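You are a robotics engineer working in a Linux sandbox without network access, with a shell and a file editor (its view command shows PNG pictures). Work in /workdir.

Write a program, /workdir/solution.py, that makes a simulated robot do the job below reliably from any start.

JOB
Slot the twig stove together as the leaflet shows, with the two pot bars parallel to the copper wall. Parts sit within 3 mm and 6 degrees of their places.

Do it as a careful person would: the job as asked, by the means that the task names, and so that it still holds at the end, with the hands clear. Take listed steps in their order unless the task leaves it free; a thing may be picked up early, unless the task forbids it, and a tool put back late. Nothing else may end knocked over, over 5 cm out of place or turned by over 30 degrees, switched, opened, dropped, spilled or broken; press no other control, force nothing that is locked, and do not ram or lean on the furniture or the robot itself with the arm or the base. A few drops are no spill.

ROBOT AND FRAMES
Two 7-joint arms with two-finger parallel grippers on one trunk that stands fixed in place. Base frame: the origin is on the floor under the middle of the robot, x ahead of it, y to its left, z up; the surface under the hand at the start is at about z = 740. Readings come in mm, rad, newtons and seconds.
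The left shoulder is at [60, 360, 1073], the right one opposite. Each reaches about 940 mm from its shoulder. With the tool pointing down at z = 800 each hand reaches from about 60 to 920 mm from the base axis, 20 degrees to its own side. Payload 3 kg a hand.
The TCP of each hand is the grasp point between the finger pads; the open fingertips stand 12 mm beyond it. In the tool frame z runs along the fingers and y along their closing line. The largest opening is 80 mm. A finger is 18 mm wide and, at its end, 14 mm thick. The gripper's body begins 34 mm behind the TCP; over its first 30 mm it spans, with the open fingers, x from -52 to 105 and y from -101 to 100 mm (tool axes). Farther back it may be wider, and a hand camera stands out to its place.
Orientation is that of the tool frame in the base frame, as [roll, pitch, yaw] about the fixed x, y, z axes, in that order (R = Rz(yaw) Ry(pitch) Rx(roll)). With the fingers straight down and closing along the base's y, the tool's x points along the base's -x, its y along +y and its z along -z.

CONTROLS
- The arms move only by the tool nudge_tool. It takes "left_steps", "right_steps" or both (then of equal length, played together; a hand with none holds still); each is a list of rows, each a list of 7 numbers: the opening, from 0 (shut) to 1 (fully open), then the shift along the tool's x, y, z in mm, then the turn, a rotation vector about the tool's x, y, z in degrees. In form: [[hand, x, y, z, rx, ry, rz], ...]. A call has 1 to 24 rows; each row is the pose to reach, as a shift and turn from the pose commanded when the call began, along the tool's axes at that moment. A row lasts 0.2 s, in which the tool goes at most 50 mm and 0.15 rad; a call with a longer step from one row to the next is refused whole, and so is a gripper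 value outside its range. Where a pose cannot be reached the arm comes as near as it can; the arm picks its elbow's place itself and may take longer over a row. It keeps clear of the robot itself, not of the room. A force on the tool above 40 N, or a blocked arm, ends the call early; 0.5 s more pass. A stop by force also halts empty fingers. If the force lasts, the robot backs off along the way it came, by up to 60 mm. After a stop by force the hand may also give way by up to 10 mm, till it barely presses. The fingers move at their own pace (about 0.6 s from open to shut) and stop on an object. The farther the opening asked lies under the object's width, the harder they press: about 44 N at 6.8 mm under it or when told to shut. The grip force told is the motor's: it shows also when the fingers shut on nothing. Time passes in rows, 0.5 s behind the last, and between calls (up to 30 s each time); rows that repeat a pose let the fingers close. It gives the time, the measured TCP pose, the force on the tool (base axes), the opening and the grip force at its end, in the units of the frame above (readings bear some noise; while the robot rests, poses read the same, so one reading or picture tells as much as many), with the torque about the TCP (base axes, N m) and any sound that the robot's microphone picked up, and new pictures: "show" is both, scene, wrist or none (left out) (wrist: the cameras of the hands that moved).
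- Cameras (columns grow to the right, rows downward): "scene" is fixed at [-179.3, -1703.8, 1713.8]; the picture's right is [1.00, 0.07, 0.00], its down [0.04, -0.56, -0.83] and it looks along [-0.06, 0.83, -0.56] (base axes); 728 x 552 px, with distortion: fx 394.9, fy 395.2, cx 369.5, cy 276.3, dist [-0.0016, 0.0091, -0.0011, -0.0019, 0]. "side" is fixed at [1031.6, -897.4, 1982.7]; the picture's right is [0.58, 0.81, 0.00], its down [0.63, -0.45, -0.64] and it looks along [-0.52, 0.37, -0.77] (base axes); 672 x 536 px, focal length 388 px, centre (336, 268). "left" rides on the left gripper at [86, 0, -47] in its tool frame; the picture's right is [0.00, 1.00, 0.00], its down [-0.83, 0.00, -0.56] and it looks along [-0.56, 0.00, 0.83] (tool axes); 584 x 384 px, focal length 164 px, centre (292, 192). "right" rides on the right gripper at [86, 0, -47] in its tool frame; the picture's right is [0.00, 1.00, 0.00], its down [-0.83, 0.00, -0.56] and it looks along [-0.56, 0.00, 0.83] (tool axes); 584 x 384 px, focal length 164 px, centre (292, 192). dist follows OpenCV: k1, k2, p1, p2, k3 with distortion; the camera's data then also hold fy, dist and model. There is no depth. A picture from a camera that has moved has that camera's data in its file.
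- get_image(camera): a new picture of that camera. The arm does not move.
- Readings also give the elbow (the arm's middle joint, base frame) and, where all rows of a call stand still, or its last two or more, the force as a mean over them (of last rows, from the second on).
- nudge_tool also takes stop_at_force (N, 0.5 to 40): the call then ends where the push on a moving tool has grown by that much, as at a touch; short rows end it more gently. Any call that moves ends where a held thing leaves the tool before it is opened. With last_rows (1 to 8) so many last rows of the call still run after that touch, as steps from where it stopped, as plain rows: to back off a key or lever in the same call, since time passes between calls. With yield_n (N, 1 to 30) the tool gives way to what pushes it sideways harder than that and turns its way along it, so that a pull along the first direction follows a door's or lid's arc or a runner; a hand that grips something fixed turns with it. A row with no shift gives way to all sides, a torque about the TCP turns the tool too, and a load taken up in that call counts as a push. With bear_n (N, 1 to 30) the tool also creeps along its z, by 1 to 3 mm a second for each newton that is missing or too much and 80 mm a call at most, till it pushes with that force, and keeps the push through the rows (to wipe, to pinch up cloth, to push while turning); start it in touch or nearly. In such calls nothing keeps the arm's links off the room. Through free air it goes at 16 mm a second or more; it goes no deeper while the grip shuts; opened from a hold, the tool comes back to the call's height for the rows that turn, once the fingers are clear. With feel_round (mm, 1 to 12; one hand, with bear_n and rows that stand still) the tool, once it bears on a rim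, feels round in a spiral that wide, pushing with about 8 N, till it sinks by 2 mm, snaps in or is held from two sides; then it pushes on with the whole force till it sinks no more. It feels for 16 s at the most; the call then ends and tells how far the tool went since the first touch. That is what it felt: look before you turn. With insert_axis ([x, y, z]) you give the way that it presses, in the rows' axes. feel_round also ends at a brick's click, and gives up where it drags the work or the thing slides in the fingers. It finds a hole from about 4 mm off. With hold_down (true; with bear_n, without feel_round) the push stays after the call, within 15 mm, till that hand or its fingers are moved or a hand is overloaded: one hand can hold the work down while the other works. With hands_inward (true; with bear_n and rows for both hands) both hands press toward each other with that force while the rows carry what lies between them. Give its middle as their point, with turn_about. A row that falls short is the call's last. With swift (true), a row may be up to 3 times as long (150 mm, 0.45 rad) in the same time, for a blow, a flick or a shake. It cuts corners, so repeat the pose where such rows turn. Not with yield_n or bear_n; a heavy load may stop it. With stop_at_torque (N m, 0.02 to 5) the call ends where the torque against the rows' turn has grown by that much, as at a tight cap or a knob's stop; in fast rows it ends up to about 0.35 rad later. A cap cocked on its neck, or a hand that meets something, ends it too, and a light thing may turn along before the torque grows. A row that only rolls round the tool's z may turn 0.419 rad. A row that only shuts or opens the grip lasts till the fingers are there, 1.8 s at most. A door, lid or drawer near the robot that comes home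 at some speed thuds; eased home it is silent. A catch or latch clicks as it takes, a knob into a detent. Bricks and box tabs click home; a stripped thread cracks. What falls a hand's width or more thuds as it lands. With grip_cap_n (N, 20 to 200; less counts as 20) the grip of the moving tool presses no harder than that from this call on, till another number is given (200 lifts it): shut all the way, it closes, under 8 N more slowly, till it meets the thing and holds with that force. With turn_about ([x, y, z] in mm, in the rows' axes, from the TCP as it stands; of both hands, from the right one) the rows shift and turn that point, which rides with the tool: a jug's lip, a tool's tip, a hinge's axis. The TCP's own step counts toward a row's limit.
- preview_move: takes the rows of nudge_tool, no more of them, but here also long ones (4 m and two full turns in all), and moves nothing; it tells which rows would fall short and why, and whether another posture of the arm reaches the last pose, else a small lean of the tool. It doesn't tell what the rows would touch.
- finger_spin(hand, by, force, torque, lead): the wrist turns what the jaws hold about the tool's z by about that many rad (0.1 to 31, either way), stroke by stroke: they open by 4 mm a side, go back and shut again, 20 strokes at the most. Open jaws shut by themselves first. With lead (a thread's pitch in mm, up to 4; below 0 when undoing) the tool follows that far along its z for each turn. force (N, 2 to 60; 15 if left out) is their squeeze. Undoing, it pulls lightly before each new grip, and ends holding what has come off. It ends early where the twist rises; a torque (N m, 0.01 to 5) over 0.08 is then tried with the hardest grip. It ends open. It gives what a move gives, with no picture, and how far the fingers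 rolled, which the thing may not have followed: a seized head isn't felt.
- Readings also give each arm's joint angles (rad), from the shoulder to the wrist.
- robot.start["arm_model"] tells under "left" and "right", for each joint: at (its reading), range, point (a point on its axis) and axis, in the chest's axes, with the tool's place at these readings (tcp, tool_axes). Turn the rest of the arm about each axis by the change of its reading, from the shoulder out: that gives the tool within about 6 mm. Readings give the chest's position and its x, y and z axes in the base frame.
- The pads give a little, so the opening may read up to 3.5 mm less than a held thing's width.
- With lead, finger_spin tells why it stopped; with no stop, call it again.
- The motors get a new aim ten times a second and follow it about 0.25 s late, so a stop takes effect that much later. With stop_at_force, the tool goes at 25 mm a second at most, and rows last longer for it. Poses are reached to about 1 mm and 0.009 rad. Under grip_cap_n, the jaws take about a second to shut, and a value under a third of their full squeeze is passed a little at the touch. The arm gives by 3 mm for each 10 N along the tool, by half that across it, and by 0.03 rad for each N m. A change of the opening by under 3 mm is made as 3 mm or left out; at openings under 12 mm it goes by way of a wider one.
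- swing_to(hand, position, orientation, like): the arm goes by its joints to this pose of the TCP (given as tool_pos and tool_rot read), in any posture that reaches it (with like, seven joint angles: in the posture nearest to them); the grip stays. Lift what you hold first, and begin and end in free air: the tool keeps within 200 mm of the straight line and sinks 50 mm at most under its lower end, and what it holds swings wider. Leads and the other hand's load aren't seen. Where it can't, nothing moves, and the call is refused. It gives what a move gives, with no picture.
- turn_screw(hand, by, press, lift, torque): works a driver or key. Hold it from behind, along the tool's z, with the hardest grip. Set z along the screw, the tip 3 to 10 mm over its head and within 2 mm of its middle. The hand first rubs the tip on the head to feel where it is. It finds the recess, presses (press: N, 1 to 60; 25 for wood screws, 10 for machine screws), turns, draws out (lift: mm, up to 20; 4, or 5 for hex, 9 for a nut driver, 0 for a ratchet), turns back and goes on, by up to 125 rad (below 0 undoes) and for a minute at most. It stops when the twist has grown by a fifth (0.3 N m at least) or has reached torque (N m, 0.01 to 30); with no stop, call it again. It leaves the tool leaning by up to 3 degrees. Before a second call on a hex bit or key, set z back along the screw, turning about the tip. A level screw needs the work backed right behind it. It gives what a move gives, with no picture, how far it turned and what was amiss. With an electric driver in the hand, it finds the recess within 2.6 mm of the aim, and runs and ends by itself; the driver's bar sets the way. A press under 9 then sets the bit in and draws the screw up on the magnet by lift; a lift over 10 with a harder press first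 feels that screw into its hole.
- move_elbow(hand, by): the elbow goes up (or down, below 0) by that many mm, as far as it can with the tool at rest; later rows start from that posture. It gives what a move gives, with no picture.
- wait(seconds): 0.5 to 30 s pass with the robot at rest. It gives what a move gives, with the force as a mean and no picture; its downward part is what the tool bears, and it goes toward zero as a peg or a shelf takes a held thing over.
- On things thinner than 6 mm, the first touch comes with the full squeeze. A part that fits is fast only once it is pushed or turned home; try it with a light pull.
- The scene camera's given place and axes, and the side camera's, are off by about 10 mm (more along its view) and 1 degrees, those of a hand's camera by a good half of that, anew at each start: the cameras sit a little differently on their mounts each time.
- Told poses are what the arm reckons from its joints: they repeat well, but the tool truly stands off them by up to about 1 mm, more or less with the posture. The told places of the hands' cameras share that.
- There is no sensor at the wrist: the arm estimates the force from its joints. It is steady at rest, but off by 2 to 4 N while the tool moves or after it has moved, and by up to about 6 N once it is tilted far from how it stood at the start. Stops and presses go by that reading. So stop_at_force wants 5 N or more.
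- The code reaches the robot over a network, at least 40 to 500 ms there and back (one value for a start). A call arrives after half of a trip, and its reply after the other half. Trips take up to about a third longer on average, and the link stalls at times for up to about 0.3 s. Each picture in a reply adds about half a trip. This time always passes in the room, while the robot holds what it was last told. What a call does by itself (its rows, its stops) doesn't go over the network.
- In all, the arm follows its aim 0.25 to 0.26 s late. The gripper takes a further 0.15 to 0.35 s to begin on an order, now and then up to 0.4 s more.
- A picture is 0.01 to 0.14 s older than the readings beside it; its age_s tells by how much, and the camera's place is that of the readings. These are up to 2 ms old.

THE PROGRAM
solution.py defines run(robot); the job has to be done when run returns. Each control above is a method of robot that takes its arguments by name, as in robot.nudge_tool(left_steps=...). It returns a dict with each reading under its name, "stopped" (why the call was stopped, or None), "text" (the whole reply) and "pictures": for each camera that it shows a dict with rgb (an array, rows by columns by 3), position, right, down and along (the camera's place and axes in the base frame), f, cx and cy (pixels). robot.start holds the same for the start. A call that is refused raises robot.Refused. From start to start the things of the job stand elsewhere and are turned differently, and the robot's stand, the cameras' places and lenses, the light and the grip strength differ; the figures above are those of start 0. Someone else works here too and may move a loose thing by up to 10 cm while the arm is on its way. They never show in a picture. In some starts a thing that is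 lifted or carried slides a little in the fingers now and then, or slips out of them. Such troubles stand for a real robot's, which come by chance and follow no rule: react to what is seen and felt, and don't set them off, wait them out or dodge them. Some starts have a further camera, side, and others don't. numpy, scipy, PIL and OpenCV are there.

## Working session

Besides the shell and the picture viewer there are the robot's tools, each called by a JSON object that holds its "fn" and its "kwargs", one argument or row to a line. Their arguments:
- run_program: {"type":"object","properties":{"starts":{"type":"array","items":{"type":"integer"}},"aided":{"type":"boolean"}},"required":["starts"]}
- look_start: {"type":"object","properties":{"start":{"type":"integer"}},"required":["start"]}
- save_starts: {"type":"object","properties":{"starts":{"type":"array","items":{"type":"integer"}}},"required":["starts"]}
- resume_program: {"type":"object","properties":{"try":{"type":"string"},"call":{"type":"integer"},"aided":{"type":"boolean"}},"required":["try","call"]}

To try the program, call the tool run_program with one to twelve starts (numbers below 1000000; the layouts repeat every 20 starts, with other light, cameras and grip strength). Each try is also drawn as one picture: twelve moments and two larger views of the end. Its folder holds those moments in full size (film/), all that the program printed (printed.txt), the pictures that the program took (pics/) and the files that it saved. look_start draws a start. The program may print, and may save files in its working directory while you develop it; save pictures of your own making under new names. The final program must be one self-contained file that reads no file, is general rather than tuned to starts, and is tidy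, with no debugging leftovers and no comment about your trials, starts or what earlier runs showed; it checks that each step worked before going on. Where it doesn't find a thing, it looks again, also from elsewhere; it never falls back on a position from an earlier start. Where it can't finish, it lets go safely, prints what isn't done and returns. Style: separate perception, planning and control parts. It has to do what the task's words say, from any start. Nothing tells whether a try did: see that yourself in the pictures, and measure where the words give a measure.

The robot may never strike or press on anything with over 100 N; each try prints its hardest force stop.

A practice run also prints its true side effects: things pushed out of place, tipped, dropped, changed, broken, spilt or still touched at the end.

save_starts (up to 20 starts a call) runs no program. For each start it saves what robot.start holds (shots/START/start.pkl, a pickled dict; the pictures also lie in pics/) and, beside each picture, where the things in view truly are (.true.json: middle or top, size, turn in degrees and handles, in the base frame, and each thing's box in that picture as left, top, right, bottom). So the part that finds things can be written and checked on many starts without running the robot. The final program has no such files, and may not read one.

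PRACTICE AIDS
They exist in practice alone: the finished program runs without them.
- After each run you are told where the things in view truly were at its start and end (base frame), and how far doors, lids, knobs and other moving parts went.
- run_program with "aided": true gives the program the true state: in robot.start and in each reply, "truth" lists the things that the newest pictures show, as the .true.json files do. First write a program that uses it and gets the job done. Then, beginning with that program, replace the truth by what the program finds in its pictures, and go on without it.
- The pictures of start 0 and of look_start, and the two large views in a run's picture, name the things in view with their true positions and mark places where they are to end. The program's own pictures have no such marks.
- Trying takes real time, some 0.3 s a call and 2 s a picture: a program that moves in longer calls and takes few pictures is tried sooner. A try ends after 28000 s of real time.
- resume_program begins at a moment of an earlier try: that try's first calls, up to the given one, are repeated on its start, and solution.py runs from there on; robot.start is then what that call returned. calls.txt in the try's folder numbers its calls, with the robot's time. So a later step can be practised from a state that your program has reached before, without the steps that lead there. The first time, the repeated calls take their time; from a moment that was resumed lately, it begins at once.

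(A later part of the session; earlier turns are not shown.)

{"fn": "run_program", "kwargs": {
  "starts": [124,125,126,127,128,129,130,131,132,133,134,135],
  "aided": true
}}

```text
start 124: the program ran to its end; ended at 520 s after 264 calls; force stops 0; side effects: none; picture: runs/036_start124/film.png
truly, at the start (base frame, mm): black fire basket middle [616.0, 83.0, 766.0], turned 121.0 degrees; grooved corner post middle [484.0, -205.0, 805.0], turned -90.0 degrees; grooved corner post middle [484.0, -265.0, 805.0], turned -90.0 degrees; grooved corner post middle [484.0, -325.0, 805.0], turned -90.0 degrees; grooved corner post middle [484.0, -385.0, 805.0], turned -90.0 degrees; vented stove wall middle [490.0, 210.0, 790.0], turned -90.0 degrees; vented stove wall middle [555.0, 210.0, 790.0], turned -90.0 degrees; vented stove wall middle [620.0, 210.0, 790.0], turned -90.0 degrees; copper feed wall middle [684.0, 210.0, 790.0], turned -90.0 degrees; black top frame middle [629.0, -245.0, 758.0], turned -90.0 degrees; pot bar middle [629.0, -355.0, 761.0], turned 0.0 degrees; pot bar middle [629.0, -410.0, 761.0], turned 0.0 degrees; square ash pan middle [604.0, -70.0, 765.0], turned -90.0 degrees; twig stove board middle [579.0, -70.0, 751.0], turned -90.0 degrees
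truly, at the end (base frame, mm): black fire basket middle [605.0, -70.0, 778.0], turned -122.0 degrees; grooved corner post middle [658.0, -124.0, 817.0], turned -90.0 degrees; grooved corner post middle [658.0, -16.0, 817.0], turned -90.0 degrees; grooved corner post middle [550.0, -124.0, 817.0], turned -90.0 degrees; grooved corner post middle [550.0, -16.0, 817.0], turned -90.0 degrees; vented stove wall middle [603.0, -16.0, 822.0], turned 0.0 degrees; vented stove wall middle [604.0, -123.0, 822.0], turned 0.0 degrees; vented stove wall middle [658.0, -70.0, 822.0], turned -90.0 degrees; copper feed wall middle [550.0, -69.0, 822.0], turned -90.0 degrees; black top frame middle [604.0, -69.0, 873.0], turned -90.0 degrees; pot bar middle [582.0, -69.0, 879.0], turned 90.0 degrees; pot bar middle [626.0, -69.0, 879.0], turned 90.0 degrees; teal pack towel middle [616.0, -812.0, 761.0], its own corners [[712.0, -731.0, 741.0], [686.0, -805.0, 741.0], [575.0, -914.0, 758.0], [632.0, -741.0, 747.0]], 22% lying open
The stove is assembled.

start 125: the program ran to its end; ended at 501 s after 267 calls; force stops 0; side effects: none; picture: runs/036_start125/film.png
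truly, at the start (base frame, mm): black fire basket middle [468.0, 182.0, 764.0], turned 103.0 degrees; grooved corner post middle [534.0, -55.0, 805.0], turned -90.0 degrees; grooved corner post middle [534.0, -115.0, 805.0], turned -90.0 degrees; grooved corner post middle [534.0, -175.0, 805.0], turned -90.0 degrees; grooved corner post middle [534.0, -235.0, 805.0], turned -90.0 degrees; vented stove wall middle [540.0, 360.0, 790.0], turned -90.0 degrees; vented stove wall middle [605.0, 360.0, 790.0], turned -90.0 degrees; vented stove wall middle [670.0, 360.0, 790.0], turned -90.0 degrees; copper feed wall middle [734.0, 360.0, 790.0], turned -90.0 degrees; black top frame middle [684.0, -73.0, 758.0], turned -179.0 degrees; pot bar middle [679.0, -205.0, 761.0], turned 0.0 degrees; pot bar middle [679.0, -260.0, 761.0], turned 0.0 degrees; square ash pan middle [654.0, 80.0, 765.0], turned -90.0 degrees; twig stove board middle [629.0, 80.0, 751.0], turned -90.0 degrees
truly, at the end (base frame, mm): black fire basket middle [655.0, 80.0, 778.0], turned 143.0 degrees; grooved corner post middle [708.0, 26.0, 817.0], turned -90.0 degrees; grooved corner post middle [708.0, 134.0, 817.0], turned 90.0 degrees; grooved corner post middle [600.0, 26.0, 817.0], turned -90.0 degrees; grooved corner post middle [600.0, 134.0, 817.0], turned -90.0 degrees; vented stove wall middle [654.0, 134.0, 822.0], turned 0.0 degrees; vented stove wall middle [654.0, 26.0, 822.0], turned 0.0 degrees; vented stove wall middle [708.0, 80.0, 822.0], turned -90.0 degrees; copper feed wall middle [600.0, 81.0, 822.0], turned -90.0 degrees; black top frame middle [653.0, 80.0, 873.0], turned -90.0 degrees; pot bar middle [676.0, 80.0, 879.0], turned 90.0 degrees; pot bar middle [632.0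, 80.0, 879.0], turned 90.0 degrees
The stove is assembled.

start 126: the program ran to its end; ended at 531 s after 278 calls; force stops 0; side effects: none; picture: runs/036_start126/film.png
truly, at the start (base frame, mm): black fire basket middle [628.0, 181.0, 766.0], turned -102.0 degrees; grooved corner post middle [534.0, -105.0, 805.0], turned -90.0 degrees; grooved corner post middle [534.0, -165.0, 805.0], turned -90.0 degrees; grooved corner post middle [534.0, -225.0, 805.0], turned -90.0 degrees; grooved corner post middle [534.0, -285.0, 805.0], turned -90.0 degrees; vented stove wall middle [540.0, 310.0, 790.0], turned -90.0 degrees; vented stove wall middle [605.0, 310.0, 790.0], turned -90.0 degrees; vented stove wall middle [670.0, 310.0, 790.0], turned -90.0 degrees; copper feed wall middle [734.0, 310.0, 790.0], turned -90.0 degrees; black top frame middle [667.0, -139.0, 758.0], turned -80.0 degrees; pot bar middle [679.0, -255.0, 761.0], turned 0.0 degrees; pot bar middle [679.0, -310.0, 761.0], turned 0.0 degrees; twig stove board middle [629.0, 30.0, 751.0], turned -90.0 degrees; square ash pan middle [654.0, 30.0, 765.0], turned -90.0 degrees
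truly, at the end (base frame, mm): black fire basket middle [654.0, 30.0, 778.0], turned -157.0 degrees; grooved corner post middle [708.0, -24.0, 817.0], turned -90.0 degrees; grooved corner post middle [600.0, -24.0, 817.0], turned -90.0 degrees; grooved corner post middle [600.0, 84.0, 817.0], turned -90.0 degrees; grooved corner post middle [708.0, 84.0, 817.0], turned 90.0 degrees; vented stove wall middle [653.0, 84.0, 822.0], turned 0.0 degrees; vented stove wall middle [654.0, -24.0, 822.0], turned 0.0 degrees; vented stove wall middle [708.0, 30.0, 822.0], turned -90.0 degrees; copper feed wall middle [600.0, 30.0, 822.0], turned -90.0 degrees; black top frame middle [653.0, 31.0, 872.0], turned -90.0 degrees; pot bar middle [675.0, 30.0, 878.0], turned 90.0 degrees; pot bar middle [631.0, 30.0, 878.0], turned 90.0 degrees
The stove is assembled.

start 127: the program ran to its end; ended at 436 s after 272 calls; force stops 0; side effects: none; picture: runs/036_start127/film.png
truly, at the start (base frame, mm): black fire basket middle [524.0, -70.0, 765.0], turned -132.0 degrees; grooved corner post middle [584.0, -155.0, 805.0], turned -90.0 degrees; grooved corner post middle [584.0, -215.0, 805.0], turned -90.0 degrees; grooved corner post middle [584.0, -275.0, 805.0], turned -90.0 degrees; grooved corner post middle [584.0, -335.0, 805.0], turned -90.0 degrees; vented stove wall middle [590.0, 260.0, 790.0], turned -90.0 degrees; vented stove wall middle [655.0, 260.0, 790.0], turned -90.0 degrees; vented stove wall middle [720.0, 260.0, 790.0], turned -90.0 degrees; copper feed wall middle [784.0, 260.0, 790.0], turned -90.0 degrees; black top frame middle [729.0, -195.0, 758.0], turned -90.0 degrees; pot bar middle [729.0, -305.0, 761.0], turned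 0.0 degrees; pot bar middle [729.0, -360.0, 761.0], turned 0.0 degrees; square ash pan middle [704.0, -20.0, 765.0], turned -90.0 degrees; twig stove board middle [679.0, -20.0, 751.0], turned -90.0 degrees
truly, at the end (base frame, mm): black fire basket middle [704.0, -19.0, 778.0], turned -174.0 degrees; grooved corner post middle [758.0, -74.0, 817.0], turned -90.0 degrees; grooved corner post middle [650.0, -74.0, 817.0], turned -90.0 degrees; grooved corner post middle [650.0, 34.0, 817.0], turned -90.0 degrees; grooved corner post middle [758.0, 34.0, 817.0], turned -180.0 degrees; vented stove wall middle [758.0, -20.0, 822.0], turned -90.0 degrees; vented stove wall middle [704.0, -75.0, 822.0], turned 0.0 degrees; vented stove wall middle [704.0, 34.0, 822.0], turned 0.0 degrees; copper feed wall middle [650.0, -20.0, 822.0], turned -90.0 degrees; black top frame middle [703.0, -20.0, 872.0], turned -90.0 degrees; pot bar middle [726.0, -20.0, 878.0], turned 90.0 degrees; pot bar middle [681.0, -21.0, 878.0], turned 90.0 degrees
The stove is assembled.

start 128: the program ran to its end; ended at 492 s after 269 calls; force stops 0; side effects: none; picture: runs/036_start128/film.png
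truly, at the start (base frame, mm): black fire basket middle [486.0, 201.0, 766.0], turned -33.0 degrees; grooved corner post middle [534.0, -55.0, 805.0], turned -90.0 degrees; grooved corner post middle [534.0, -115.0, 805.0], turned -90.0 degrees; grooved corner post middle [534.0, -175.0, 805.0], turned -90.0 degrees; grooved corner post middle [534.0, -235.0, 805.0], turned -90.0 degrees; vented stove wall middle [540.0, 360.0, 790.0], turned -90.0 degrees; vented stove wall middle [605.0, 360.0, 790.0], turned -90.0 degrees; vented stove wall middle [670.0, 360.0, 790.0], turned -90.0 degrees; copper feed wall middle [734.0, 360.0, 790.0], turned -90.0 degrees; black top frame middle [655.0, -98.0, 758.0], turned 48.0 degrees; pot bar middle [679.0, -205.0, 761.0], turned 0.0 degrees; pot bar middle [679.0, -260.0, 761.0], turned 0.0 degrees; square ash pan middle [654.0, 80.0, 765.0], turned -90.0 degrees; twig stove board middle [629.0, 80.0, 751.0], turned -90.0 degrees
truly, at the end (base frame, mm): black fire basket middle [654.0, 79.0, 778.0], turned -36.0 degrees; grooved corner post middle [708.0, 26.0, 817.0], turned -90.0 degrees; grooved corner post middle [600.0, 26.0, 817.0], turned -90.0 degrees; grooved corner post middle [600.0, 134.0, 817.0], turned -90.0 degrees; grooved corner post middle [708.0, 134.0, 817.0], turned -180.0 degrees; vented stove wall middle [653.0, 135.0, 822.0], turned 0.0 degrees; vented stove wall middle [654.0, 26.0, 822.0], turned 0.0 degrees; vented stove wall middle [708.0, 80.0, 822.0], turned -90.0 degrees; copper feed wall middle [600.0, 81.0, 822.0], turned -90.0 degrees; black top frame middle [654.0, 81.0, 873.0], turned 90.0 degrees; pot bar middle [676.0, 81.0, 879.0], turned 90.0 degrees; pot bar middle [632.0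, 80.0, 879.0], turned 90.0 degrees
The stove is assembled.

start 129: the program ran to its end; ended at 556 s after 270 calls; force stops 0; side effects: none; picture: runs/036_start129/film.png
truly, at the start (base frame, mm): black fire basket middle [525.0, 6.0, 766.0], turned 84.0 degrees; grooved corner post middle [584.0, -205.0, 805.0], turned -90.0 degrees; grooved corner post middle [584.0, -265.0, 805.0], turned -90.0 degrees; grooved corner post middle [584.0, -325.0, 805.0], turned -90.0 degrees; grooved corner post middle [584.0, -385.0, 805.0], turned -90.0 degrees; vented stove wall middle [590.0, 210.0, 790.0], turned -90.0 degrees; vented stove wall middle [655.0, 210.0, 790.0], turned -90.0 degrees; vented stove wall middle [720.0, 210.0, 790.0], turned -90.0 degrees; copper feed wall middle [784.0, 210.0, 790.0], turned -90.0 degrees; black top frame middle [729.0, -245.0, 758.0], turned -90.0 degrees; pot bar middle [729.0, -355.0, 761.0], turned 0.0 degrees; pot bar middle [729.0, -410.0, 761.0], turned 0.0 degrees; square ash pan middle [704.0, -70.0, 765.0], turned -90.0 degrees; twig stove board middle [679.0, -70.0, 751.0], turned -90.0 degrees
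truly, at the end (base frame, mm): black fire basket middle [704.0, -71.0, 778.0], turned 171.0 degrees; grooved corner post middle [758.0, -124.0, 817.0], turned -90.0 degrees; grooved corner post middle [650.0, -124.0, 817.0], turned -90.0 degrees; grooved corner post middle [650.0, -16.0, 817.0], turned -90.0 degrees; grooved corner post middle [758.0, -16.0, 817.0], turned -180.0 degrees; vented stove wall middle [704.0, -16.0, 822.0], turned 0.0 degrees; vented stove wall middle [758.0, -71.0, 822.0], turned -90.0 degrees; vented stove wall middle [704.0, -125.0, 822.0], turned 0.0 degrees; copper feed wall middle [650.0, -71.0, 822.0], turned -90.0 degrees; black top frame middle [703.0, -70.0, 872.0], turned -90.0 degrees; pot bar middle [726.0, -69.0, 878.0], turned 90.0 degrees; pot bar middle [681.0, -70.0, 878.0], turned 90.0 degrees
The stove is assembled.

start 130: the program ran to its end; ended at 437 s after 267 calls; force stops 0; side effects: none; picture: runs/036_start130/film.png
truly, at the start (base frame, mm): black fire basket middle [676.0, 195.0, 766.0], turned -173.0 degrees; grooved corner post middle [584.0, -105.0, 805.0], turned -90.0 degrees; grooved corner post middle [584.0, -165.0, 805.0], turned -90.0 degrees; grooved corner post middle [584.0, -225.0, 805.0], turned -90.0 degrees; grooved corner post middle [584.0, -285.0, 805.0], turned -90.0 degrees; vented stove wall middle [590.0, 310.0, 790.0], turned -90.0 degrees; vented stove wall middle [655.0, 310.0, 790.0], turned -90.0 degrees; vented stove wall middle [720.0, 310.0, 790.0], turned -90.0 degrees; copper feed wall middle [784.0, 310.0, 790.0], turned -90.0 degrees; black top frame middle [729.0, -145.0, 758.0], turned -90.0 degrees; pot bar middle [729.0, -255.0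, 761.0], turned 0.0 degrees; pot bar middle [729.0, -310.0, 761.0], turned 0.0 degrees; square ash pan middle [704.0, 30.0, 765.0], turned -90.0 degrees; twig stove board middle [679.0, 30.0, 751.0], turned -90.0 degrees; twig stove leaflet middle [973.0, 120.0, 873.0], turned -100.0 degrees
truly, at the end (base frame, mm): black fire basket middle [704.0, 30.0, 778.0], turned -79.0 degrees; grooved corner post middle [650.0, -24.0, 817.0], turned -90.0 degrees; grooved corner post middle [650.0, 84.0, 817.0], turned -90.0 degrees; grooved corner post middle [758.0, 84.0, 817.0], turned -180.0 degrees; grooved corner post middle [758.0, -24.0, 817.0], turned 180.0 degrees; vented stove wall middle [704.0, 84.0, 822.0], turned 0.0 degrees; vented stove wall middle [758.0, 29.0, 822.0], turned -90.0 degrees; vented stove wall middle [704.0, -24.0, 822.0], turned 0.0 degrees; copper feed wall middle [650.0, 31.0, 822.0], turned -90.0 degrees; black top frame middle [705.0, 30.0, 872.0], turned -90.0 degrees; pot bar middle [727.0, 30.0, 878.0], turned 90.0 degrees; pot bar middle [683.0, 30.0, 878.0], turned 90.0 degrees
The stove is assembled.

start 131: the program ran to its end; ended at 461 s after 263 calls; force stops 0; side effects: none; picture: runs/036_start131/film.png
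truly, at the start (base frame, mm): black fire basket middle [590.0, 164.0, 766.0], turned -71.0 degrees; grooved corner post middle [634.0, -105.0, 805.0], turned -90.0 degrees; grooved corner post middle [634.0, -165.0, 805.0], turned -90.0 degrees; grooved corner post middle [634.0, -225.0, 805.0], turned -90.0 degrees; grooved corner post middle [634.0, -285.0, 805.0], turned -90.0 degrees; vented stove wall middle [640.0, 310.0, 790.0], turned -90.0 degrees; vented stove wall middle [705.0, 310.0, 790.0], turned -90.0 degrees; vented stove wall middle [770.0, 310.0, 790.0], turned -90.0 degrees; copper feed wall middle [834.0, 310.0, 790.0], turned -90.0 degrees; black top frame middle [806.0, -146.0, 758.0], turned 99.0 degrees; pot bar middle [779.0, -255.0, 761.0], turned 0.0 degrees; pot bar middle [779.0, -310.0, 761.0], turned 0.0 degrees; twig stove board middle [729.0, 30.0, 751.0], turned -90.0 degrees; square ash pan middle [754.0, 30.0, 765.0], turned -90.0 degrees
truly, at the end (base frame, mm): black fire basket middle [753.0, 30.0, 778.0], turned 70.0 degrees; grooved corner post middle [808.0, 84.0, 817.0], turned 0.0 degrees; grooved corner post middle [700.0, 84.0, 817.0], turned 180.0 degrees; grooved corner post middle [700.0, -24.0, 817.0], turned -90.0 degrees; grooved corner post middle [808.0, -24.0, 817.0], turned 180.0 degrees; vented stove wall middle [808.0, 31.0, 822.0], turned -90.0 degrees; vented stove wall middle [754.0, -24.0, 822.0], turned 0.0 degrees; vented stove wall middle [753.0, 84.0, 822.0], turned 0.0 degrees; copper feed wall middle [700.0, 30.0, 822.0], turned -90.0 degrees; black top frame middle [754.0, 31.0, 873.0], turned 90.0 degrees; pot bar middle [775.0, 32.0, 879.0], turned 91.0 degrees; pot bar middle [732.0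, 30.0, 879.0], turned 90.0 degrees
The stove is assembled.

start 132: the program ran to its end; ended at 493 s after 271 calls; force stops 0; side effects: none; picture: runs/036_start132/film.png
truly, at the start (base frame, mm): black fire basket middle [610.0, 61.0, 766.0], turned -122.0 degrees; grooved corner post middle [634.0, -55.0, 805.0], turned -90.0 degrees; grooved corner post middle [634.0, -115.0, 805.0], turned -90.0 degrees; grooved corner post middle [634.0, -175.0, 805.0], turned -90.0 degrees; grooved corner post middle [634.0, -235.0, 805.0], turned -90.0 degrees; vented stove wall middle [640.0, 360.0, 790.0], turned -90.0 degrees; vented stove wall middle [705.0, 360.0, 790.0], turned -90.0 degrees; vented stove wall middle [770.0, 360.0, 790.0], turned -90.0 degrees; copper feed wall middle [834.0, 360.0, 790.0], turned -90.0 degrees; black top frame middle [779.0, -95.0, 758.0], turned -90.0 degrees; pot bar middle [779.0, -205.0, 761.0], turned 0.0 degrees; pot bar middle [779.0, -260.0, 761.0], turned 0.0 degrees; twig stove board middle [729.0, 80.0, 751.0], turned -90.0 degrees; square ash pan middle [754.0, 80.0, 765.0], turned -90.0 degrees
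truly, at the end (base frame, mm): black fire basket middle [754.0, 80.0, 778.0], turned -103.0 degrees; grooved corner post middle [808.0, 134.0, 817.0], turned 0.0 degrees; grooved corner post middle [700.0, 134.0, 817.0], turned 180.0 degrees; grooved corner post middle [700.0, 26.0, 817.0], turned -90.0 degrees; grooved corner post middle [808.0, 26.0, 817.0], turned 180.0 degrees; vented stove wall middle [808.0, 80.0, 822.0], turned -90.0 degrees; vented stove wall middle [754.0, 26.0, 822.0], turned 0.0 degrees; vented stove wall middle [754.0, 134.0, 822.0], turned 0.0 degrees; copper feed wall middle [700.0, 81.0, 822.0], turned -90.0 degrees; black top frame middle [754.0, 81.0, 873.0], turned -90.0 degrees; pot bar middle [776.0, 81.0, 879.0], turned 90.0 degrees; pot bar middle [732.0, 81.0, 879.0], turned 90.0 degrees
The stove is assembled.

start 133: the program ran to its end; ended at 568 s after 272 calls; force stops 0; side effects: none; picture: runs/036_start133/film.png
truly, at the start (base frame, mm): black fire basket middle [678.0, 123.0, 766.0], turned 124.0 degrees; grooved corner post middle [534.0, -155.0, 805.0], turned -90.0 degrees; grooved corner post middle [534.0, -215.0, 805.0], turned -90.0 degrees; grooved corner post middle [534.0, -275.0, 805.0], turned -90.0 degrees; grooved corner post middle [534.0, -335.0, 805.0], turned -90.0 degrees; vented stove wall middle [540.0, 260.0, 790.0], turned -90.0 degrees; vented stove wall middle [605.0, 260.0, 790.0], turned -90.0 degrees; vented stove wall middle [670.0, 260.0, 790.0], turned -90.0 degrees; copper feed wall middle [734.0, 260.0, 790.0], turned -90.0 degrees; black top frame middle [679.0, -195.0, 758.0], turned -90.0 degrees; pot bar middle [679.0, -305.0, 761.0], turned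 0.0 degrees; pot bar middle [679.0, -360.0, 761.0], turned 0.0 degrees; square ash pan middle [654.0, -20.0, 765.0], turned -90.0 degrees; twig stove board middle [629.0, -20.0, 751.0], turned -90.0 degrees
truly, at the end (base frame, mm): black fire basket middle [654.0, -20.0, 778.0], turned 81.0 degrees; grooved corner post middle [708.0, -74.0, 817.0], turned -90.0 degrees; grooved corner post middle [708.0, 34.0, 817.0], turned -90.0 degrees; grooved corner post middle [600.0, -74.0, 817.0], turned -90.0 degrees; grooved corner post middle [600.0, 34.0, 817.0], turned -90.0 degrees; vented stove wall middle [654.0, 34.0, 822.0], turned 0.0 degrees; vented stove wall middle [654.0, -73.0, 822.0], turned 0.0 degrees; vented stove wall middle [708.0, -20.0, 822.0], turned -90.0 degrees; copper feed wall middle [600.0, -20.0, 822.0], turned -90.0 degrees; black top frame middle [653.0, -19.0, 872.0], turned -90.0 degrees; pot bar middle [675.0, -20.0, 879.0], turned 90.0 degrees; pot bar middle [632.0, -19.0, 878.0], turned 90.0 degrees
The stove is assembled.

start 134: the program ran to its end; ended at 604 s after 294 calls; force stops 0; side effects: none; picture: runs/036_start134/film.png
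truly, at the start (base frame, mm): black fire basket middle [600.0, 294.0, 766.0], turned -45.0 degrees; grooved corner post middle [534.0, -5.0, 805.0], turned -90.0 degrees; grooved corner post middle [534.0, -65.0, 805.0], turned -90.0 degrees; grooved corner post middle [534.0, -125.0, 805.0], turned -90.0 degrees; grooved corner post middle [534.0, -185.0, 805.0], turned -90.0 degrees; vented stove wall middle [540.0, 410.0, 790.0], turned -90.0 degrees; vented stove wall middle [605.0, 410.0, 790.0], turned -90.0 degrees; vented stove wall middle [670.0, 410.0, 790.0], turned -90.0 degrees; copper feed wall middle [734.0, 410.0, 790.0], turned -90.0 degrees; black top frame middle [679.0, -45.0, 758.0], turned -90.0 degrees; pot bar middle [679.0, -155.0, 761.0], turned 0.0 degrees; pot bar middle [679.0, -210.0, 761.0], turned 0.0 degrees; square ash pan middle [654.0, 130.0, 765.0], turned -90.0 degrees; twig stove board middle [629.0, 130.0, 751.0], turned -90.0 degrees; twig stove leaflet middle [925.0, 117.0, 873.0], turned -91.0 degrees
truly, at the end (base frame, mm): black fire basket middle [654.0, 130.0, 778.0], turned 2.0 degrees; grooved corner post middle [708.0, 76.0, 817.0], turned 90.0 degrees; grooved corner post middle [708.0, 184.0, 817.0], turned -90.0 degrees; grooved corner post middle [600.0, 76.0, 817.0], turned -90.0 degrees; grooved corner post middle [600.0, 184.0, 817.0], turned -90.0 degrees; vented stove wall middle [654.0, 184.0, 822.0], turned 0.0 degrees; vented stove wall middle [654.0, 76.0, 822.0], turned 0.0 degrees; vented stove wall middle [708.0, 131.0, 822.0], turned -90.0 degrees; copper feed wall middle [600.0, 129.0, 822.0], turned -90.0 degrees; black top frame middle [653.0, 130.0, 872.0], turned -90.0 degrees; pot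 bar middle [676.0, 130.0, 879.0], turned -90.0 degrees; pot bar middle [631.0, 131.0, 878.0], turned 90.0 degrees
Setback: the fire basket is not seen where it was
The stove is assembled.

start 135: the program ran to its end; ended at 541 s after 290 calls; force stops 0; side effects: none; picture: runs/036_start135/film.png
truly, at the start (base frame, mm): black fire basket middle [423.0, 120.0, 765.0], turned -18.0 degrees; grooved corner post middle [484.0, -5.0, 805.0], turned -90.0 degrees; grooved corner post middle [484.0, -65.0, 805.0], turned -90.0 degrees; grooved corner post middle [484.0, -125.0, 805.0], turned -90.0 degrees; grooved corner post middle [484.0, -185.0, 805.0], turned -90.0 degrees; vented stove wall middle [490.0, 410.0, 790.0], turned -90.0 degrees; vented stove wall middle [555.0, 410.0, 790.0], turned -90.0 degrees; vented stove wall middle [620.0, 410.0, 790.0], turned -90.0 degrees; copper feed wall middle [684.0, 410.0, 790.0], turned -90.0 degrees; black top frame middle [592.0, -60.0, 758.0], turned -79.0 degrees; pot bar middle [629.0, -155.0, 761.0], turned 0.0 degrees; pot bar middle [629.0, -210.0, 761.0], turned 0.0 degrees; square ash pan middle [604.0, 130.0, 765.0], turned -90.0 degrees; twig stove board middle [579.0, 130.0, 751.0], turned -90.0 degrees
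truly, at the end (base frame, mm): black fire basket middle [604.0, 130.0, 778.0], turned 15.0 degrees; grooved corner post middle [658.0, 184.0, 817.0], turned -90.0 degrees; grooved corner post middle [658.0, 76.0, 817.0], turned -90.0 degrees; grooved corner post middle [550.0, 184.0, 817.0], turned -90.0 degrees; grooved corner post middle [550.0, 76.0, 817.0], turned -90.0 degrees; vented stove wall middle [604.0, 185.0, 822.0], turned 0.0 degrees; vented stove wall middle [604.0, 76.0, 822.0], turned 0.0 degrees; vented stove wall middle [658.0, 130.0, 822.0], turned -90.0 degrees; copper feed wall middle [550.0, 131.0, 822.0], turned -90.0 degrees; black top frame middle [603.0, 130.0, 872.0], turned -90.0 degrees; pot bar middle [626.0, 131.0, 878.0], turned 90.0 degrees; pot bar middle [581.0, 131.0, 878.0], turned 90.0 degrees; teal pack towel middle [615.0, -612.0, 761.0], its own corners [[711.0, -531.0, 741.0], [686.0, -605.0, 741.0], [575.0, -714.0, 758.0], [632.0, -541.0, 747.0]], 22% lying open
Setback: stopped in row 4 (left hand): the held thing left the tool; the commanded pose is now the measured one
The stove is assembled.
```

{"fn": "run_program", "kwargs": {
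  "starts": [193,194,195,196,197,198,199,200,201,202,203,221],
  "aided": true
}}

```text
start 193: the program ran to its end; ended at 471 s after 266 calls; force stops 0; side effects: none; picture: runs/037_start193/film.png
truly, at the start (base frame, mm): black fire basket middle [678.0, 123.0, 766.0], turned 123.0 degrees; grooved corner post middle [534.0, -155.0, 805.0], turned -90.0 degrees; grooved corner post middle [534.0, -215.0, 805.0], turned -90.0 degrees; grooved corner post middle [534.0, -275.0, 805.0], turned -90.0 degrees; grooved corner post middle [534.0, -335.0, 805.0], turned -90.0 degrees; vented stove wall middle [540.0, 260.0, 790.0], turned -90.0 degrees; vented stove wall middle [605.0, 260.0, 790.0], turned -90.0 degrees; vented stove wall middle [670.0, 260.0, 790.0], turned -90.0 degrees; copper feed wall middle [734.0, 260.0, 790.0], turned -90.0 degrees; black top frame middle [679.0, -195.0, 758.0], turned -90.0 degrees; pot bar middle [679.0, -305.0, 761.0], turned 0.0 degrees; pot bar middle [679.0, -360.0, 761.0], turned 0.0 degrees; square ash pan middle [654.0, -20.0, 765.0], turned -90.0 degrees; twig stove board middle [629.0, -20.0, 751.0], turned -90.0 degrees
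truly, at the end (base frame, mm): black fire basket middle [654.0, -21.0, 778.0], turned -134.0 degrees; grooved corner post middle [708.0, -74.0, 817.0], turned -90.0 degrees; grooved corner post middle [708.0, 34.0, 817.0], turned -90.0 degrees; grooved corner post middle [600.0, -74.0, 817.0], turned -90.0 degrees; grooved corner post middle [600.0, 34.0, 817.0], turned -90.0 degrees; vented stove wall middle [654.0, 34.0, 822.0], turned 0.0 degrees; vented stove wall middle [654.0, -74.0, 822.0], turned 0.0 degrees; vented stove wall middle [708.0, -20.0, 822.0], turned -90.0 degrees; copper feed wall middle [600.0, -19.0, 822.0], turned -90.0 degrees; black top frame middle [654.0, -20.0, 873.0], turned -90.0 degrees; pot bar middle [676.0, -20.0, 879.0], turned 90.0 degrees; pot bar middle [632.0, -20.0, 879.0], turned 90.0 degrees
The stove is assembled.

start 194: the program ran to its end; ended at 505 s after 273 calls; force stops 0; side effects: none; picture: runs/037_start194/film.png
truly, at the start (base frame, mm): black fire basket middle [600.0, 294.0, 766.0], turned -45.0 degrees; grooved corner post middle [534.0, -5.0, 805.0], turned -90.0 degrees; grooved corner post middle [534.0, -65.0, 805.0], turned -90.0 degrees; grooved corner post middle [534.0, -125.0, 805.0], turned -90.0 degrees; grooved corner post middle [534.0, -185.0, 805.0], turned -90.0 degrees; vented stove wall middle [540.0, 410.0, 790.0], turned -90.0 degrees; vented stove wall middle [605.0, 410.0, 790.0], turned -90.0 degrees; vented stove wall middle [670.0, 410.0, 790.0], turned -90.0 degrees; copper feed wall middle [734.0, 410.0, 790.0], turned -90.0 degrees; black top frame middle [679.0, -45.0, 758.0], turned -90.0 degrees; pot bar middle [679.0, -155.0, 761.0],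 turned 0.0 degrees; pot bar middle [679.0, -210.0, 761.0], turned 0.0 degrees; square ash pan middle [654.0, 130.0, 765.0], turned -90.0 degrees; twig stove board middle [629.0, 130.0, 751.0], turned -90.0 degrees
truly, at the end (base frame, mm): black fire basket middle [653.0, 130.0, 778.0], turned 20.0 degrees; grooved corner post middle [708.0, 76.0, 817.0], turned 90.0 degrees; grooved corner post middle [708.0, 184.0, 817.0], turned -90.0 degrees; grooved corner post middle [600.0, 76.0, 817.0], turned -90.0 degrees; grooved corner post middle [600.0, 184.0, 817.0], turned -90.0 degrees; vented stove wall middle [654.0, 184.0, 822.0], turned 0.0 degrees; vented stove wall middle [654.0, 76.0, 822.0], turned 0.0 degrees; vented stove wall middle [708.0, 130.0, 822.0], turned -90.0 degrees; copper feed wall middle [600.0, 131.0, 822.0], turned -90.0 degrees; black top frame middle [653.0, 131.0, 872.0], turned -90.0 degrees; pot bar middle [675.0, 131.0, 878.0], turned -90.0 degrees; pot bar middle [631.0, 130.0, 878.0], turned 90.0 degrees
The stove is assembled.

start 195: the program ran to its end; ended at 488 s after 273 calls; force stops 0; side effects: none; picture: runs/037_start195/film.png
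truly, at the start (base frame, mm): black fire basket middle [423.0, 120.0, 765.0], turned -18.0 degrees; grooved corner post middle [484.0, -5.0, 805.0], turned -90.0 degrees; grooved corner post middle [484.0, -65.0, 805.0], turned -90.0 degrees; grooved corner post middle [484.0, -125.0, 805.0], turned -90.0 degrees; grooved corner post middle [484.0, -185.0, 805.0], turned -90.0 degrees; vented stove wall middle [490.0, 410.0, 790.0], turned -90.0 degrees; vented stove wall middle [555.0, 410.0, 790.0], turned -90.0 degrees; vented stove wall middle [620.0, 410.0, 790.0], turned -90.0 degrees; copper feed wall middle [684.0, 410.0, 790.0], turned -90.0 degrees; black top frame middle [592.0, -60.0, 758.0], turned -79.0 degrees; pot bar middle [629.0, -155.0, 761.0], turned 0.0 degrees; pot bar middle [629.0, -210.0, 761.0], turned 0.0 degrees; square ash pan middle [604.0, 130.0, 765.0], turned -90.0 degrees; twig stove board middle [579.0, 130.0, 751.0], turned -90.0 degrees
truly, at the end (base frame, mm): black fire basket middle [605.0, 130.0, 778.0], turned -8.0 degrees; grooved corner post middle [658.0, 184.0, 817.0], turned -90.0 degrees; grooved corner post middle [658.0, 76.0, 817.0], turned -90.0 degrees; grooved corner post middle [550.0, 184.0, 817.0], turned -90.0 degrees; grooved corner post middle [550.0, 76.0, 817.0], turned -90.0 degrees; vented stove wall middle [604.0, 184.0, 822.0], turned 0.0 degrees; vented stove wall middle [604.0, 75.0, 822.0], turned 0.0 degrees; vented stove wall middle [658.0, 129.0, 822.0], turned -90.0 degrees; copper feed wall middle [550.0, 129.0, 822.0], turned -90.0 degrees; black top frame middle [603.0, 130.0, 872.0], turned -90.0 degrees; pot bar middle [625.0, 130.0, 878.0], turned 90.0 degrees; pot bar middle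 [582.0, 130.0, 878.0], turned 90.0 degrees; teal pack towel middle [615.0, -612.0, 761.0], its own corners [[711.0, -531.0, 741.0], [686.0, -605.0, 741.0], [575.0, -714.0, 758.0], [632.0, -541.0, 747.0]], 22% lying open
The stove is assembled.

start 196: the program ran to its end; ended at 463 s after 266 calls; force stops 0; side effects: none; picture: runs/037_start196/film.png
truly, at the start (base frame, mm): black fire basket middle [617.0, 136.0, 766.0], turned -86.0 degrees; grooved corner post middle [634.0, -105.0, 805.0], turned -90.0 degrees; grooved corner post middle [634.0, -165.0, 805.0], turned -90.0 degrees; grooved corner post middle [634.0, -225.0, 805.0], turned -90.0 degrees; grooved corner post middle [634.0, -285.0, 805.0], turned -90.0 degrees; vented stove wall middle [640.0, 310.0, 790.0], turned -90.0 degrees; vented stove wall middle [705.0, 310.0, 790.0], turned -90.0 degrees; vented stove wall middle [770.0, 310.0, 790.0], turned -90.0 degrees; copper feed wall middle [834.0, 310.0, 790.0], turned -90.0 degrees; black top frame middle [779.0, -145.0, 758.0], turned -90.0 degrees; pot bar middle [779.0, -255.0, 761.0], turned 0.0 degrees; pot bar middle [779.0, -310.0, 761.0], turned 0.0 degrees; twig stove board middle [729.0, 30.0, 751.0], turned -90.0 degrees; square ash pan middle [754.0, 30.0, 765.0], turned -90.0 degrees
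truly, at the end (base frame, mm): black fire basket middle [754.0, 30.0, 778.0], turned 42.0 degrees; grooved corner post middle [808.0, 84.0, 817.0], turned 0.0 degrees; grooved corner post middle [700.0, -24.0, 817.0], turned -90.0 degrees; grooved corner post middle [700.0, 84.0, 817.0], turned 180.0 degrees; grooved corner post middle [808.0, -24.0, 817.0], turned 180.0 degrees; vented stove wall middle [808.0, 29.0, 822.0], turned -90.0 degrees; vented stove wall middle [753.0, -24.0, 822.0], turned 0.0 degrees; vented stove wall middle [754.0, 84.0, 822.0], turned 0.0 degrees; copper feed wall middle [700.0, 31.0, 822.0], turned -90.0 degrees; black top frame middle [754.0, 30.0, 873.0], turned -90.0 degrees; pot bar middle [776.0, 30.0, 879.0], turned 90.0 degrees; pot bar middle [732.0, 30.0, 879.0], turned 90.0 degrees
The stove is assembled.

start 197: the program ran to its end; ended at 564 s after 264 calls; force stops 0; side effects: none; picture: runs/037_start197/film.png
truly, at the start (base frame, mm): black fire basket middle [574.0, 118.0, 765.0], turned -90.0 degrees; grooved corner post middle [634.0, -55.0, 805.0], turned -90.0 degrees; grooved corner post middle [634.0, -115.0, 805.0], turned -90.0 degrees; grooved corner post middle [634.0, -175.0, 805.0], turned -90.0 degrees; grooved corner post middle [634.0, -235.0, 805.0], turned -90.0 degrees; vented stove wall middle [640.0, 360.0, 790.0], turned -90.0 degrees; vented stove wall middle [705.0, 360.0, 790.0], turned -90.0 degrees; vented stove wall middle [770.0, 360.0, 790.0], turned -90.0 degrees; copper feed wall middle [834.0, 360.0, 790.0], turned -90.0 degrees; black top frame middle [770.0, -96.0, 758.0], turned -64.0 degrees; pot bar middle [779.0, -205.0, 761.0], turned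 0.0 degrees; pot bar middle [779.0, -260.0, 761.0], turned 0.0 degrees; square ash pan middle [754.0, 80.0, 765.0], turned -90.0 degrees; twig stove board middle [729.0, 80.0, 751.0], turned -90.0 degrees
truly, at the end (base frame, mm): black fire basket middle [754.0, 79.0, 778.0], turned 147.0 degrees; grooved corner post middle [808.0, 134.0, 817.0], turned 0.0 degrees; grooved corner post middle [700.0, 26.0, 817.0], turned -90.0 degrees; grooved corner post middle [700.0, 134.0, 817.0], turned 180.0 degrees; grooved corner post middle [808.0, 26.0, 817.0], turned 180.0 degrees; vented stove wall middle [808.0, 80.0, 822.0], turned -90.0 degrees; vented stove wall middle [754.0, 26.0, 822.0], turned 0.0 degrees; vented stove wall middle [754.0, 134.0, 822.0], turned 0.0 degrees; copper feed wall middle [700.0, 81.0, 822.0], turned -90.0 degrees; black top frame middle [753.0, 81.0, 873.0], turned -90.0 degrees; pot bar middle [776.0, 81.0, 879.0], turned 90.0 degrees; pot bar middle [731.0, 80.0, 879.0], turned 90.0 degrees
The stove is assembled.

start 198: the program ran to its end; ended at 473 s after 264 calls; force stops 0; side effects: none; picture: runs/037_start198/film.png
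truly, at the start (base frame, mm): black fire basket middle [590.0, -118.0, 766.0], turned 85.0 degrees; grooved corner post middle [634.0, -205.0, 805.0], turned -90.0 degrees; grooved corner post middle [634.0, -265.0, 805.0], turned -90.0 degrees; grooved corner post middle [634.0, -325.0, 805.0], turned -90.0 degrees; grooved corner post middle [634.0, -385.0, 805.0], turned -90.0 degrees; vented stove wall middle [640.0, 210.0, 790.0], turned -90.0 degrees; vented stove wall middle [705.0, 210.0, 790.0], turned -90.0 degrees; vented stove wall middle [770.0, 210.0, 790.0], turned -90.0 degrees; copper feed wall middle [834.0, 210.0, 790.0], turned -90.0 degrees; black top frame middle [807.0, -259.0, 758.0], turned -88.0 degrees; pot bar middle [779.0, -355.0, 761.0], turned 0.0 degrees; pot bar middle [779.0, -410.0, 761.0], turned 0.0 degrees; twig stove board middle [729.0, -70.0, 751.0], turned -90.0 degrees; square ash pan middle [754.0, -70.0, 765.0], turned -90.0 degrees
truly, at the end (base frame, mm): black fire basket middle [754.0, -70.0, 778.0], turned 109.0 degrees; grooved corner post middle [700.0, -16.0, 817.0], turned -90.0 degrees; grooved corner post middle [700.0, -124.0, 817.0], turned -90.0 degrees; grooved corner post middle [808.0, -16.0, 817.0], turned -180.0 degrees; grooved corner post middle [808.0, -124.0, 817.0], turned -180.0 degrees; vented stove wall middle [808.0, -70.0, 822.0], turned -90.0 degrees; vented stove wall middle [754.0, -123.0, 822.0], turned 0.0 degrees; vented stove wall middle [754.0, -16.0, 822.0], turned 0.0 degrees; copper feed wall middle [700.0, -70.0, 822.0], turned -90.0 degrees; black top frame middle [754.0, -69.0, 873.0], turned -90.0 degrees; pot bar middle [776.0, -69.0, 879.0], turned 90.0 degrees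; pot bar middle [732.0, -69.0, 879.0], turned 90.0 degrees
The stove is assembled.

start 199: the program ran to its end; ended at 479 s after 261 calls; force stops 0; side effects: none; picture: runs/037_start199/film.png
truly, at the start (base frame, mm): black fire basket middle [503.0, -26.0, 766.0], turned 39.0 degrees; grooved corner post middle [534.0, -205.0, 805.0], turned -90.0 degrees; grooved corner post middle [534.0, -265.0, 805.0], turned -90.0 degrees; grooved corner post middle [534.0, -325.0, 805.0], turned -90.0 degrees; grooved corner post middle [534.0, -385.0, 805.0], turned -90.0 degrees; vented stove wall middle [540.0, 210.0, 790.0], turned -90.0 degrees; vented stove wall middle [605.0, 210.0, 790.0], turned -90.0 degrees; vented stove wall middle [670.0, 210.0, 790.0], turned -90.0 degrees; copper feed wall middle [734.0, 210.0, 790.0], turned -90.0 degrees; black top frame middle [678.0, -236.0, 758.0], turned -105.0 degrees; pot bar middle [679.0, -355.0, 761.0], turned 0.0 degrees; pot bar middle [679.0, -410.0, 761.0], turned 0.0 degrees; square ash pan middle [654.0, -70.0, 765.0], turned -90.0 degrees; twig stove board middle [629.0, -70.0, 751.0], turned -90.0 degrees
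truly, at the end (base frame, mm): black fire basket middle [654.0, -70.0, 778.0], turned 53.0 degrees; grooved corner post middle [708.0, -124.0, 817.0], turned -90.0 degrees; grooved corner post middle [708.0, -16.0, 817.0], turned -90.0 degrees; grooved corner post middle [600.0, -124.0, 817.0], turned -90.0 degrees; grooved corner post middle [600.0, -16.0, 817.0], turned -90.0 degrees; vented stove wall middle [654.0, -16.0, 822.0], turned 0.0 degrees; vented stove wall middle [654.0, -124.0, 822.0], turned 0.0 degrees; vented stove wall middle [708.0, -71.0, 822.0], turned -90.0 degrees; copper feed wall middle [600.0, -69.0, 822.0], turned -90.0 degrees; black top frame middle [654.0, -70.0, 873.0], turned -90.0 degrees; pot bar middle [676.0, -69.0, 879.0], turned 90.0 degrees; pot bar middle [631.0, -70.0, 879.0], turned 90.0 degrees
The stove is assembled.

start 200: the program ran to its end; ended at 477 s after 269 calls; force stops 0; side effects: none; picture: runs/037_start200/film.png
truly, at the start (base frame, mm): black fire basket middle [612.0, 51.0, 766.0], turned -31.0 degrees; grooved corner post middle [634.0, -55.0, 805.0], turned -90.0 degrees; grooved corner post middle [634.0, -115.0, 805.0], turned -90.0 degrees; grooved corner post middle [634.0, -175.0, 805.0], turned -90.0 degrees; grooved corner post middle [634.0, -235.0, 805.0], turned -90.0 degrees; vented stove wall middle [640.0, 360.0, 790.0], turned -90.0 degrees; vented stove wall middle [705.0, 360.0, 790.0], turned -90.0 degrees; vented stove wall middle [770.0, 360.0, 790.0], turned -90.0 degrees; copper feed wall middle [834.0, 360.0, 790.0], turned -90.0 degrees; black top frame middle [779.0, -95.0, 758.0], turned -90.0 degrees; pot bar middle [779.0, -205.0, 761.0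], turned 0.0 degrees; pot bar middle [779.0, -260.0, 761.0], turned 0.0 degrees
truly, at the end (base frame, mm): black fire basket middle [755.0, 80.0, 778.0], turned -5.0 degrees; grooved corner post middle [808.0, 134.0, 817.0], turned 0.0 degrees; grooved corner post middle [700.0, 26.0, 817.0], turned -90.0 degrees; grooved corner post middle [700.0, 134.0, 817.0], turned 180.0 degrees; grooved corner post middle [808.0, 26.0, 817.0], turned 180.0 degrees; vented stove wall middle [808.0, 79.0, 822.0], turned -90.0 degrees; vented stove wall middle [754.0, 26.0, 822.0], turned 0.0 degrees; vented stove wall middle [754.0, 134.0, 822.0], turned 0.0 degrees; copper feed wall middle [700.0, 81.0, 822.0], turned -90.0 degrees; black top frame middle [753.0, 80.0, 873.0], turned -90.0 degrees; pot bar middle [776.0, 80.0, 879.0], turned 90.0 degrees; pot bar middle [731.0, 81.0, 879.0], turned 90.0 degrees
The stove is assembled.

start 201: the program ran to its end; ended at 701 s after 328 calls; force stops 0; side effects: none; picture: runs/037_start201/film.png
truly, at the start (base frame, mm): black fire basket middle [834.0, 222.0, 766.0], turned -121.0 degrees; grooved corner post middle [684.0, -55.0, 805.0], turned -90.0 degrees; grooved corner post middle [684.0, -115.0, 805.0], turned -90.0 degrees; grooved corner post middle [684.0, -175.0, 805.0], turned -90.0 degrees; grooved corner post middle [684.0, -235.0, 805.0], turned -90.0 degrees; vented stove wall middle [690.0, 360.0, 790.0], turned -90.0 degrees; vented stove wall middle [755.0, 360.0, 790.0], turned -90.0 degrees; vented stove wall middle [820.0, 360.0, 790.0], turned -90.0 degrees; copper feed wall middle [884.0, 360.0, 790.0], turned -90.0 degrees; black top frame middle [849.0, -103.0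, 758.0], turned -173.0 degrees; pot bar middle [829.0, -205.0, 761.0], turned 0.0 degrees; pot bar middle [829.0, -260.0, 761.0], turned 0.0 degrees; twig stove board middle [779.0, 80.0, 751.0], turned -90.0 degrees; square ash pan middle [804.0, 80.0, 765.0], turned -90.0 degrees
truly, at the end (base frame, mm): black fire basket middle [756.0, 79.0, 778.0], turned -142.0 degrees; grooved corner post middle [808.0, 134.0, 817.0], turned -88.0 degrees; grooved corner post middle [700.0, 131.0, 817.0], turned -178.0 degrees; grooved corner post middle [703.0, 23.0, 817.0], turned -88.0 degrees; grooved corner post middle [811.0, 26.0, 817.0], turned -178.0 degrees; vented stove wall middle [810.0, 80.0, 822.0], turned -88.0 degrees; vented stove wall middle [757.0, 25.0, 822.0], turned 2.0 degrees; vented stove wall middle [754.0, 132.0, 822.0], turned 2.0 degrees; copper feed wall middle [702.0, 78.0, 822.0], turned -88.0 degrees; black top frame middle [755.0, 78.0, 873.0], turned -88.0 degrees; pot bar middle [777.0, 78.0, 879.0], turned 92.0 degrees; pot bar middle [733.0, 78.0, 878.0], turned 92.0 degrees
Setback: the copper wall is caught
Setback: the copper wall is caught
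Setback: no hand could take the copper wall as it lay
The stove is assembled.

start 202: the program ran to its end; ended at 584 s after 275 calls; force stops 0; side effects: none; picture: runs/037_start202/film.png
truly, at the start (base frame, mm): black fire basket middle [755.0, 63.0, 766.0], turned -171.0 degrees; grooved corner post middle [634.0, -205.0, 805.0], turned -90.0 degrees; grooved corner post middle [634.0, -265.0, 805.0], turned -90.0 degrees; grooved corner post middle [634.0, -325.0, 805.0], turned -90.0 degrees; grooved corner post middle [634.0, -385.0, 805.0], turned -90.0 degrees; vented stove wall middle [640.0, 210.0, 790.0], turned -90.0 degrees; vented stove wall middle [705.0, 210.0, 790.0], turned -90.0 degrees; vented stove wall middle [770.0, 210.0, 790.0], turned -90.0 degrees; copper feed wall middle [834.0, 210.0, 790.0], turned -90.0 degrees; black top frame middle [779.0, -245.0, 758.0], turned -90.0 degrees; pot bar middle [779.0, -355.0, 761.0], turned 0.0 degrees; pot bar middle [779.0, -410.0, 761.0], turned 0.0 degrees
truly, at the end (base frame, mm): black fire basket middle [754.0, -70.0, 778.0], turned 123.0 degrees; grooved corner post middle [700.0, -15.0, 817.0], turned -90.0 degrees; grooved corner post middle [700.0, -124.0, 817.0], turned -90.0 degrees; grooved corner post middle [808.0, -16.0, 817.0], turned -180.0 degrees; grooved corner post middle [808.0, -124.0, 817.0], turned -180.0 degrees; vented stove wall middle [808.0, -70.0, 822.0], turned -90.0 degrees; vented stove wall middle [753.0, -124.0, 822.0], turned 0.0 degrees; vented stove wall middle [754.0, -16.0, 822.0], turned 0.0 degrees; copper feed wall middle [700.0, -69.0, 822.0], turned -90.0 degrees; black top frame middle [753.0, -70.0, 872.0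], turned -90.0 degrees; pot bar middle [776.0, -69.0, 879.0], turned 90.0 degrees; pot bar middle [732.0, -69.0, 878.0], turned 90.0 degrees
The stove is assembled.

start 203: the program ran to its end; ended at 481 s after 268 calls; force stops 0; side effects: none; picture: runs/037_start203/film.png
truly, at the start (base frame, mm): black fire basket middle [610.0, -10.0, 766.0], turned 54.0 degrees; grooved corner post middle [634.0, -105.0, 805.0], turned -90.0 degrees; grooved corner post middle [634.0, -165.0, 805.0], turned -90.0 degrees; grooved corner post middle [634.0, -225.0, 805.0], turned -90.0 degrees; grooved corner post middle [634.0, -285.0, 805.0], turned -90.0 degrees; vented stove wall middle [640.0, 310.0, 790.0], turned -90.0 degrees; vented stove wall middle [705.0, 310.0, 790.0], turned -90.0 degrees; vented stove wall middle [770.0, 310.0, 790.0], turned -90.0 degrees; copper feed wall middle [834.0, 310.0, 790.0], turned -90.0 degrees; black top frame middle [747.0, -156.0, 758.0], turned 70.0 degrees; pot bar middle [779.0, -255.0, 761.0], turned 0.0 degrees; pot bar middle [779.0, -310.0, 761.0], turned 0.0 degrees; twig stove board middle [729.0, 30.0, 751.0], turned -90.0 degrees; square ash pan middle [754.0, 30.0, 765.0], turned -90.0 degrees
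truly, at the end (base frame, mm): black fire basket middle [754.0, 31.0, 778.0], turned 156.0 degrees; grooved corner post middle [808.0, 84.0, 817.0], turned 0.0 degrees; grooved corner post middle [700.0, -24.0, 817.0], turned -90.0 degrees; grooved corner post middle [700.0, 84.0, 817.0], turned -180.0 degrees; grooved corner post middle [808.0, -24.0, 817.0], turned -180.0 degrees; vented stove wall middle [808.0, 30.0, 822.0], turned -90.0 degrees; vented stove wall middle [754.0, -23.0, 822.0], turned 0.0 degrees; vented stove wall middle [754.0, 84.0, 822.0], turned 0.0 degrees; copper feed wall middle [700.0, 30.0, 822.0], turned -90.0 degrees; black top frame middle [754.0, 31.0, 872.0], turned 90.0 degrees; pot bar middle [776.0, 30.0, 878.0], turned 90.0 degrees; pot bar middle [732.0, 31.0, 878.0], turned 90.0 degrees
The stove is assembled.

start 221: the program ran to its end; ended at 518 s after 285 calls; force stops 0; side effects: none; picture: runs/037_start221/film.png
truly, at the start (base frame, mm): black fire basket middle [834.0, 222.0, 766.0], turned -121.0 degrees; grooved corner post middle [684.0, -55.0, 805.0], turned -90.0 degrees; grooved corner post middle [684.0, -115.0, 805.0], turned -90.0 degrees; grooved corner post middle [684.0, -175.0, 805.0], turned -90.0 degrees; grooved corner post middle [684.0, -235.0, 805.0], turned -90.0 degrees; vented stove wall middle [690.0, 360.0, 790.0], turned -90.0 degrees; vented stove wall middle [755.0, 360.0, 790.0], turned -90.0 degrees; vented stove wall middle [820.0, 360.0, 790.0], turned -90.0 degrees; copper feed wall middle [884.0, 360.0, 790.0], turned -90.0 degrees; black top frame middle [849.0, -103.0, 758.0], turned -172.0 degrees; pot bar middle [829.0, -205.0, 761.0], turned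 0.0 degrees; pot bar middle [829.0, -260.0, 761.0], turned 0.0 degrees; twig stove board middle [779.0, 80.0, 751.0], turned -90.0 degrees; square ash pan middle [804.0, 80.0, 765.0], turned -90.0 degrees
truly, at the end (base frame, mm): black fire basket middle [761.0, 78.0, 778.0], turned -132.0 degrees; grooved corner post middle [814.0, 133.0, 817.0], turned -89.0 degrees; grooved corner post middle [706.0, 132.0, 817.0], turned -179.0 degrees; grooved corner post middle [708.0, 23.0, 817.0], turned -89.0 degrees; grooved corner post middle [816.0, 25.0, 817.0], turned -179.0 degrees; vented stove wall middle [815.0, 79.0, 822.0], turned -89.0 degrees; vented stove wall middle [761.0, 24.0, 822.0], turned 1.0 degrees; vented stove wall middle [759.0, 132.0, 822.0], turned 1.0 degrees; copper feed wall middle [707.0, 78.0, 822.0], turned -89.0 degrees; black top frame middle [760.0, 78.0, 873.0], turned -89.0 degrees; pot bar middle [782.0, 79.0, 879.0], turned 91.0 degrees; pot bar middle [738.0, 78.0, 879.0], turned 91.0 degrees
The stove is assembled.
```

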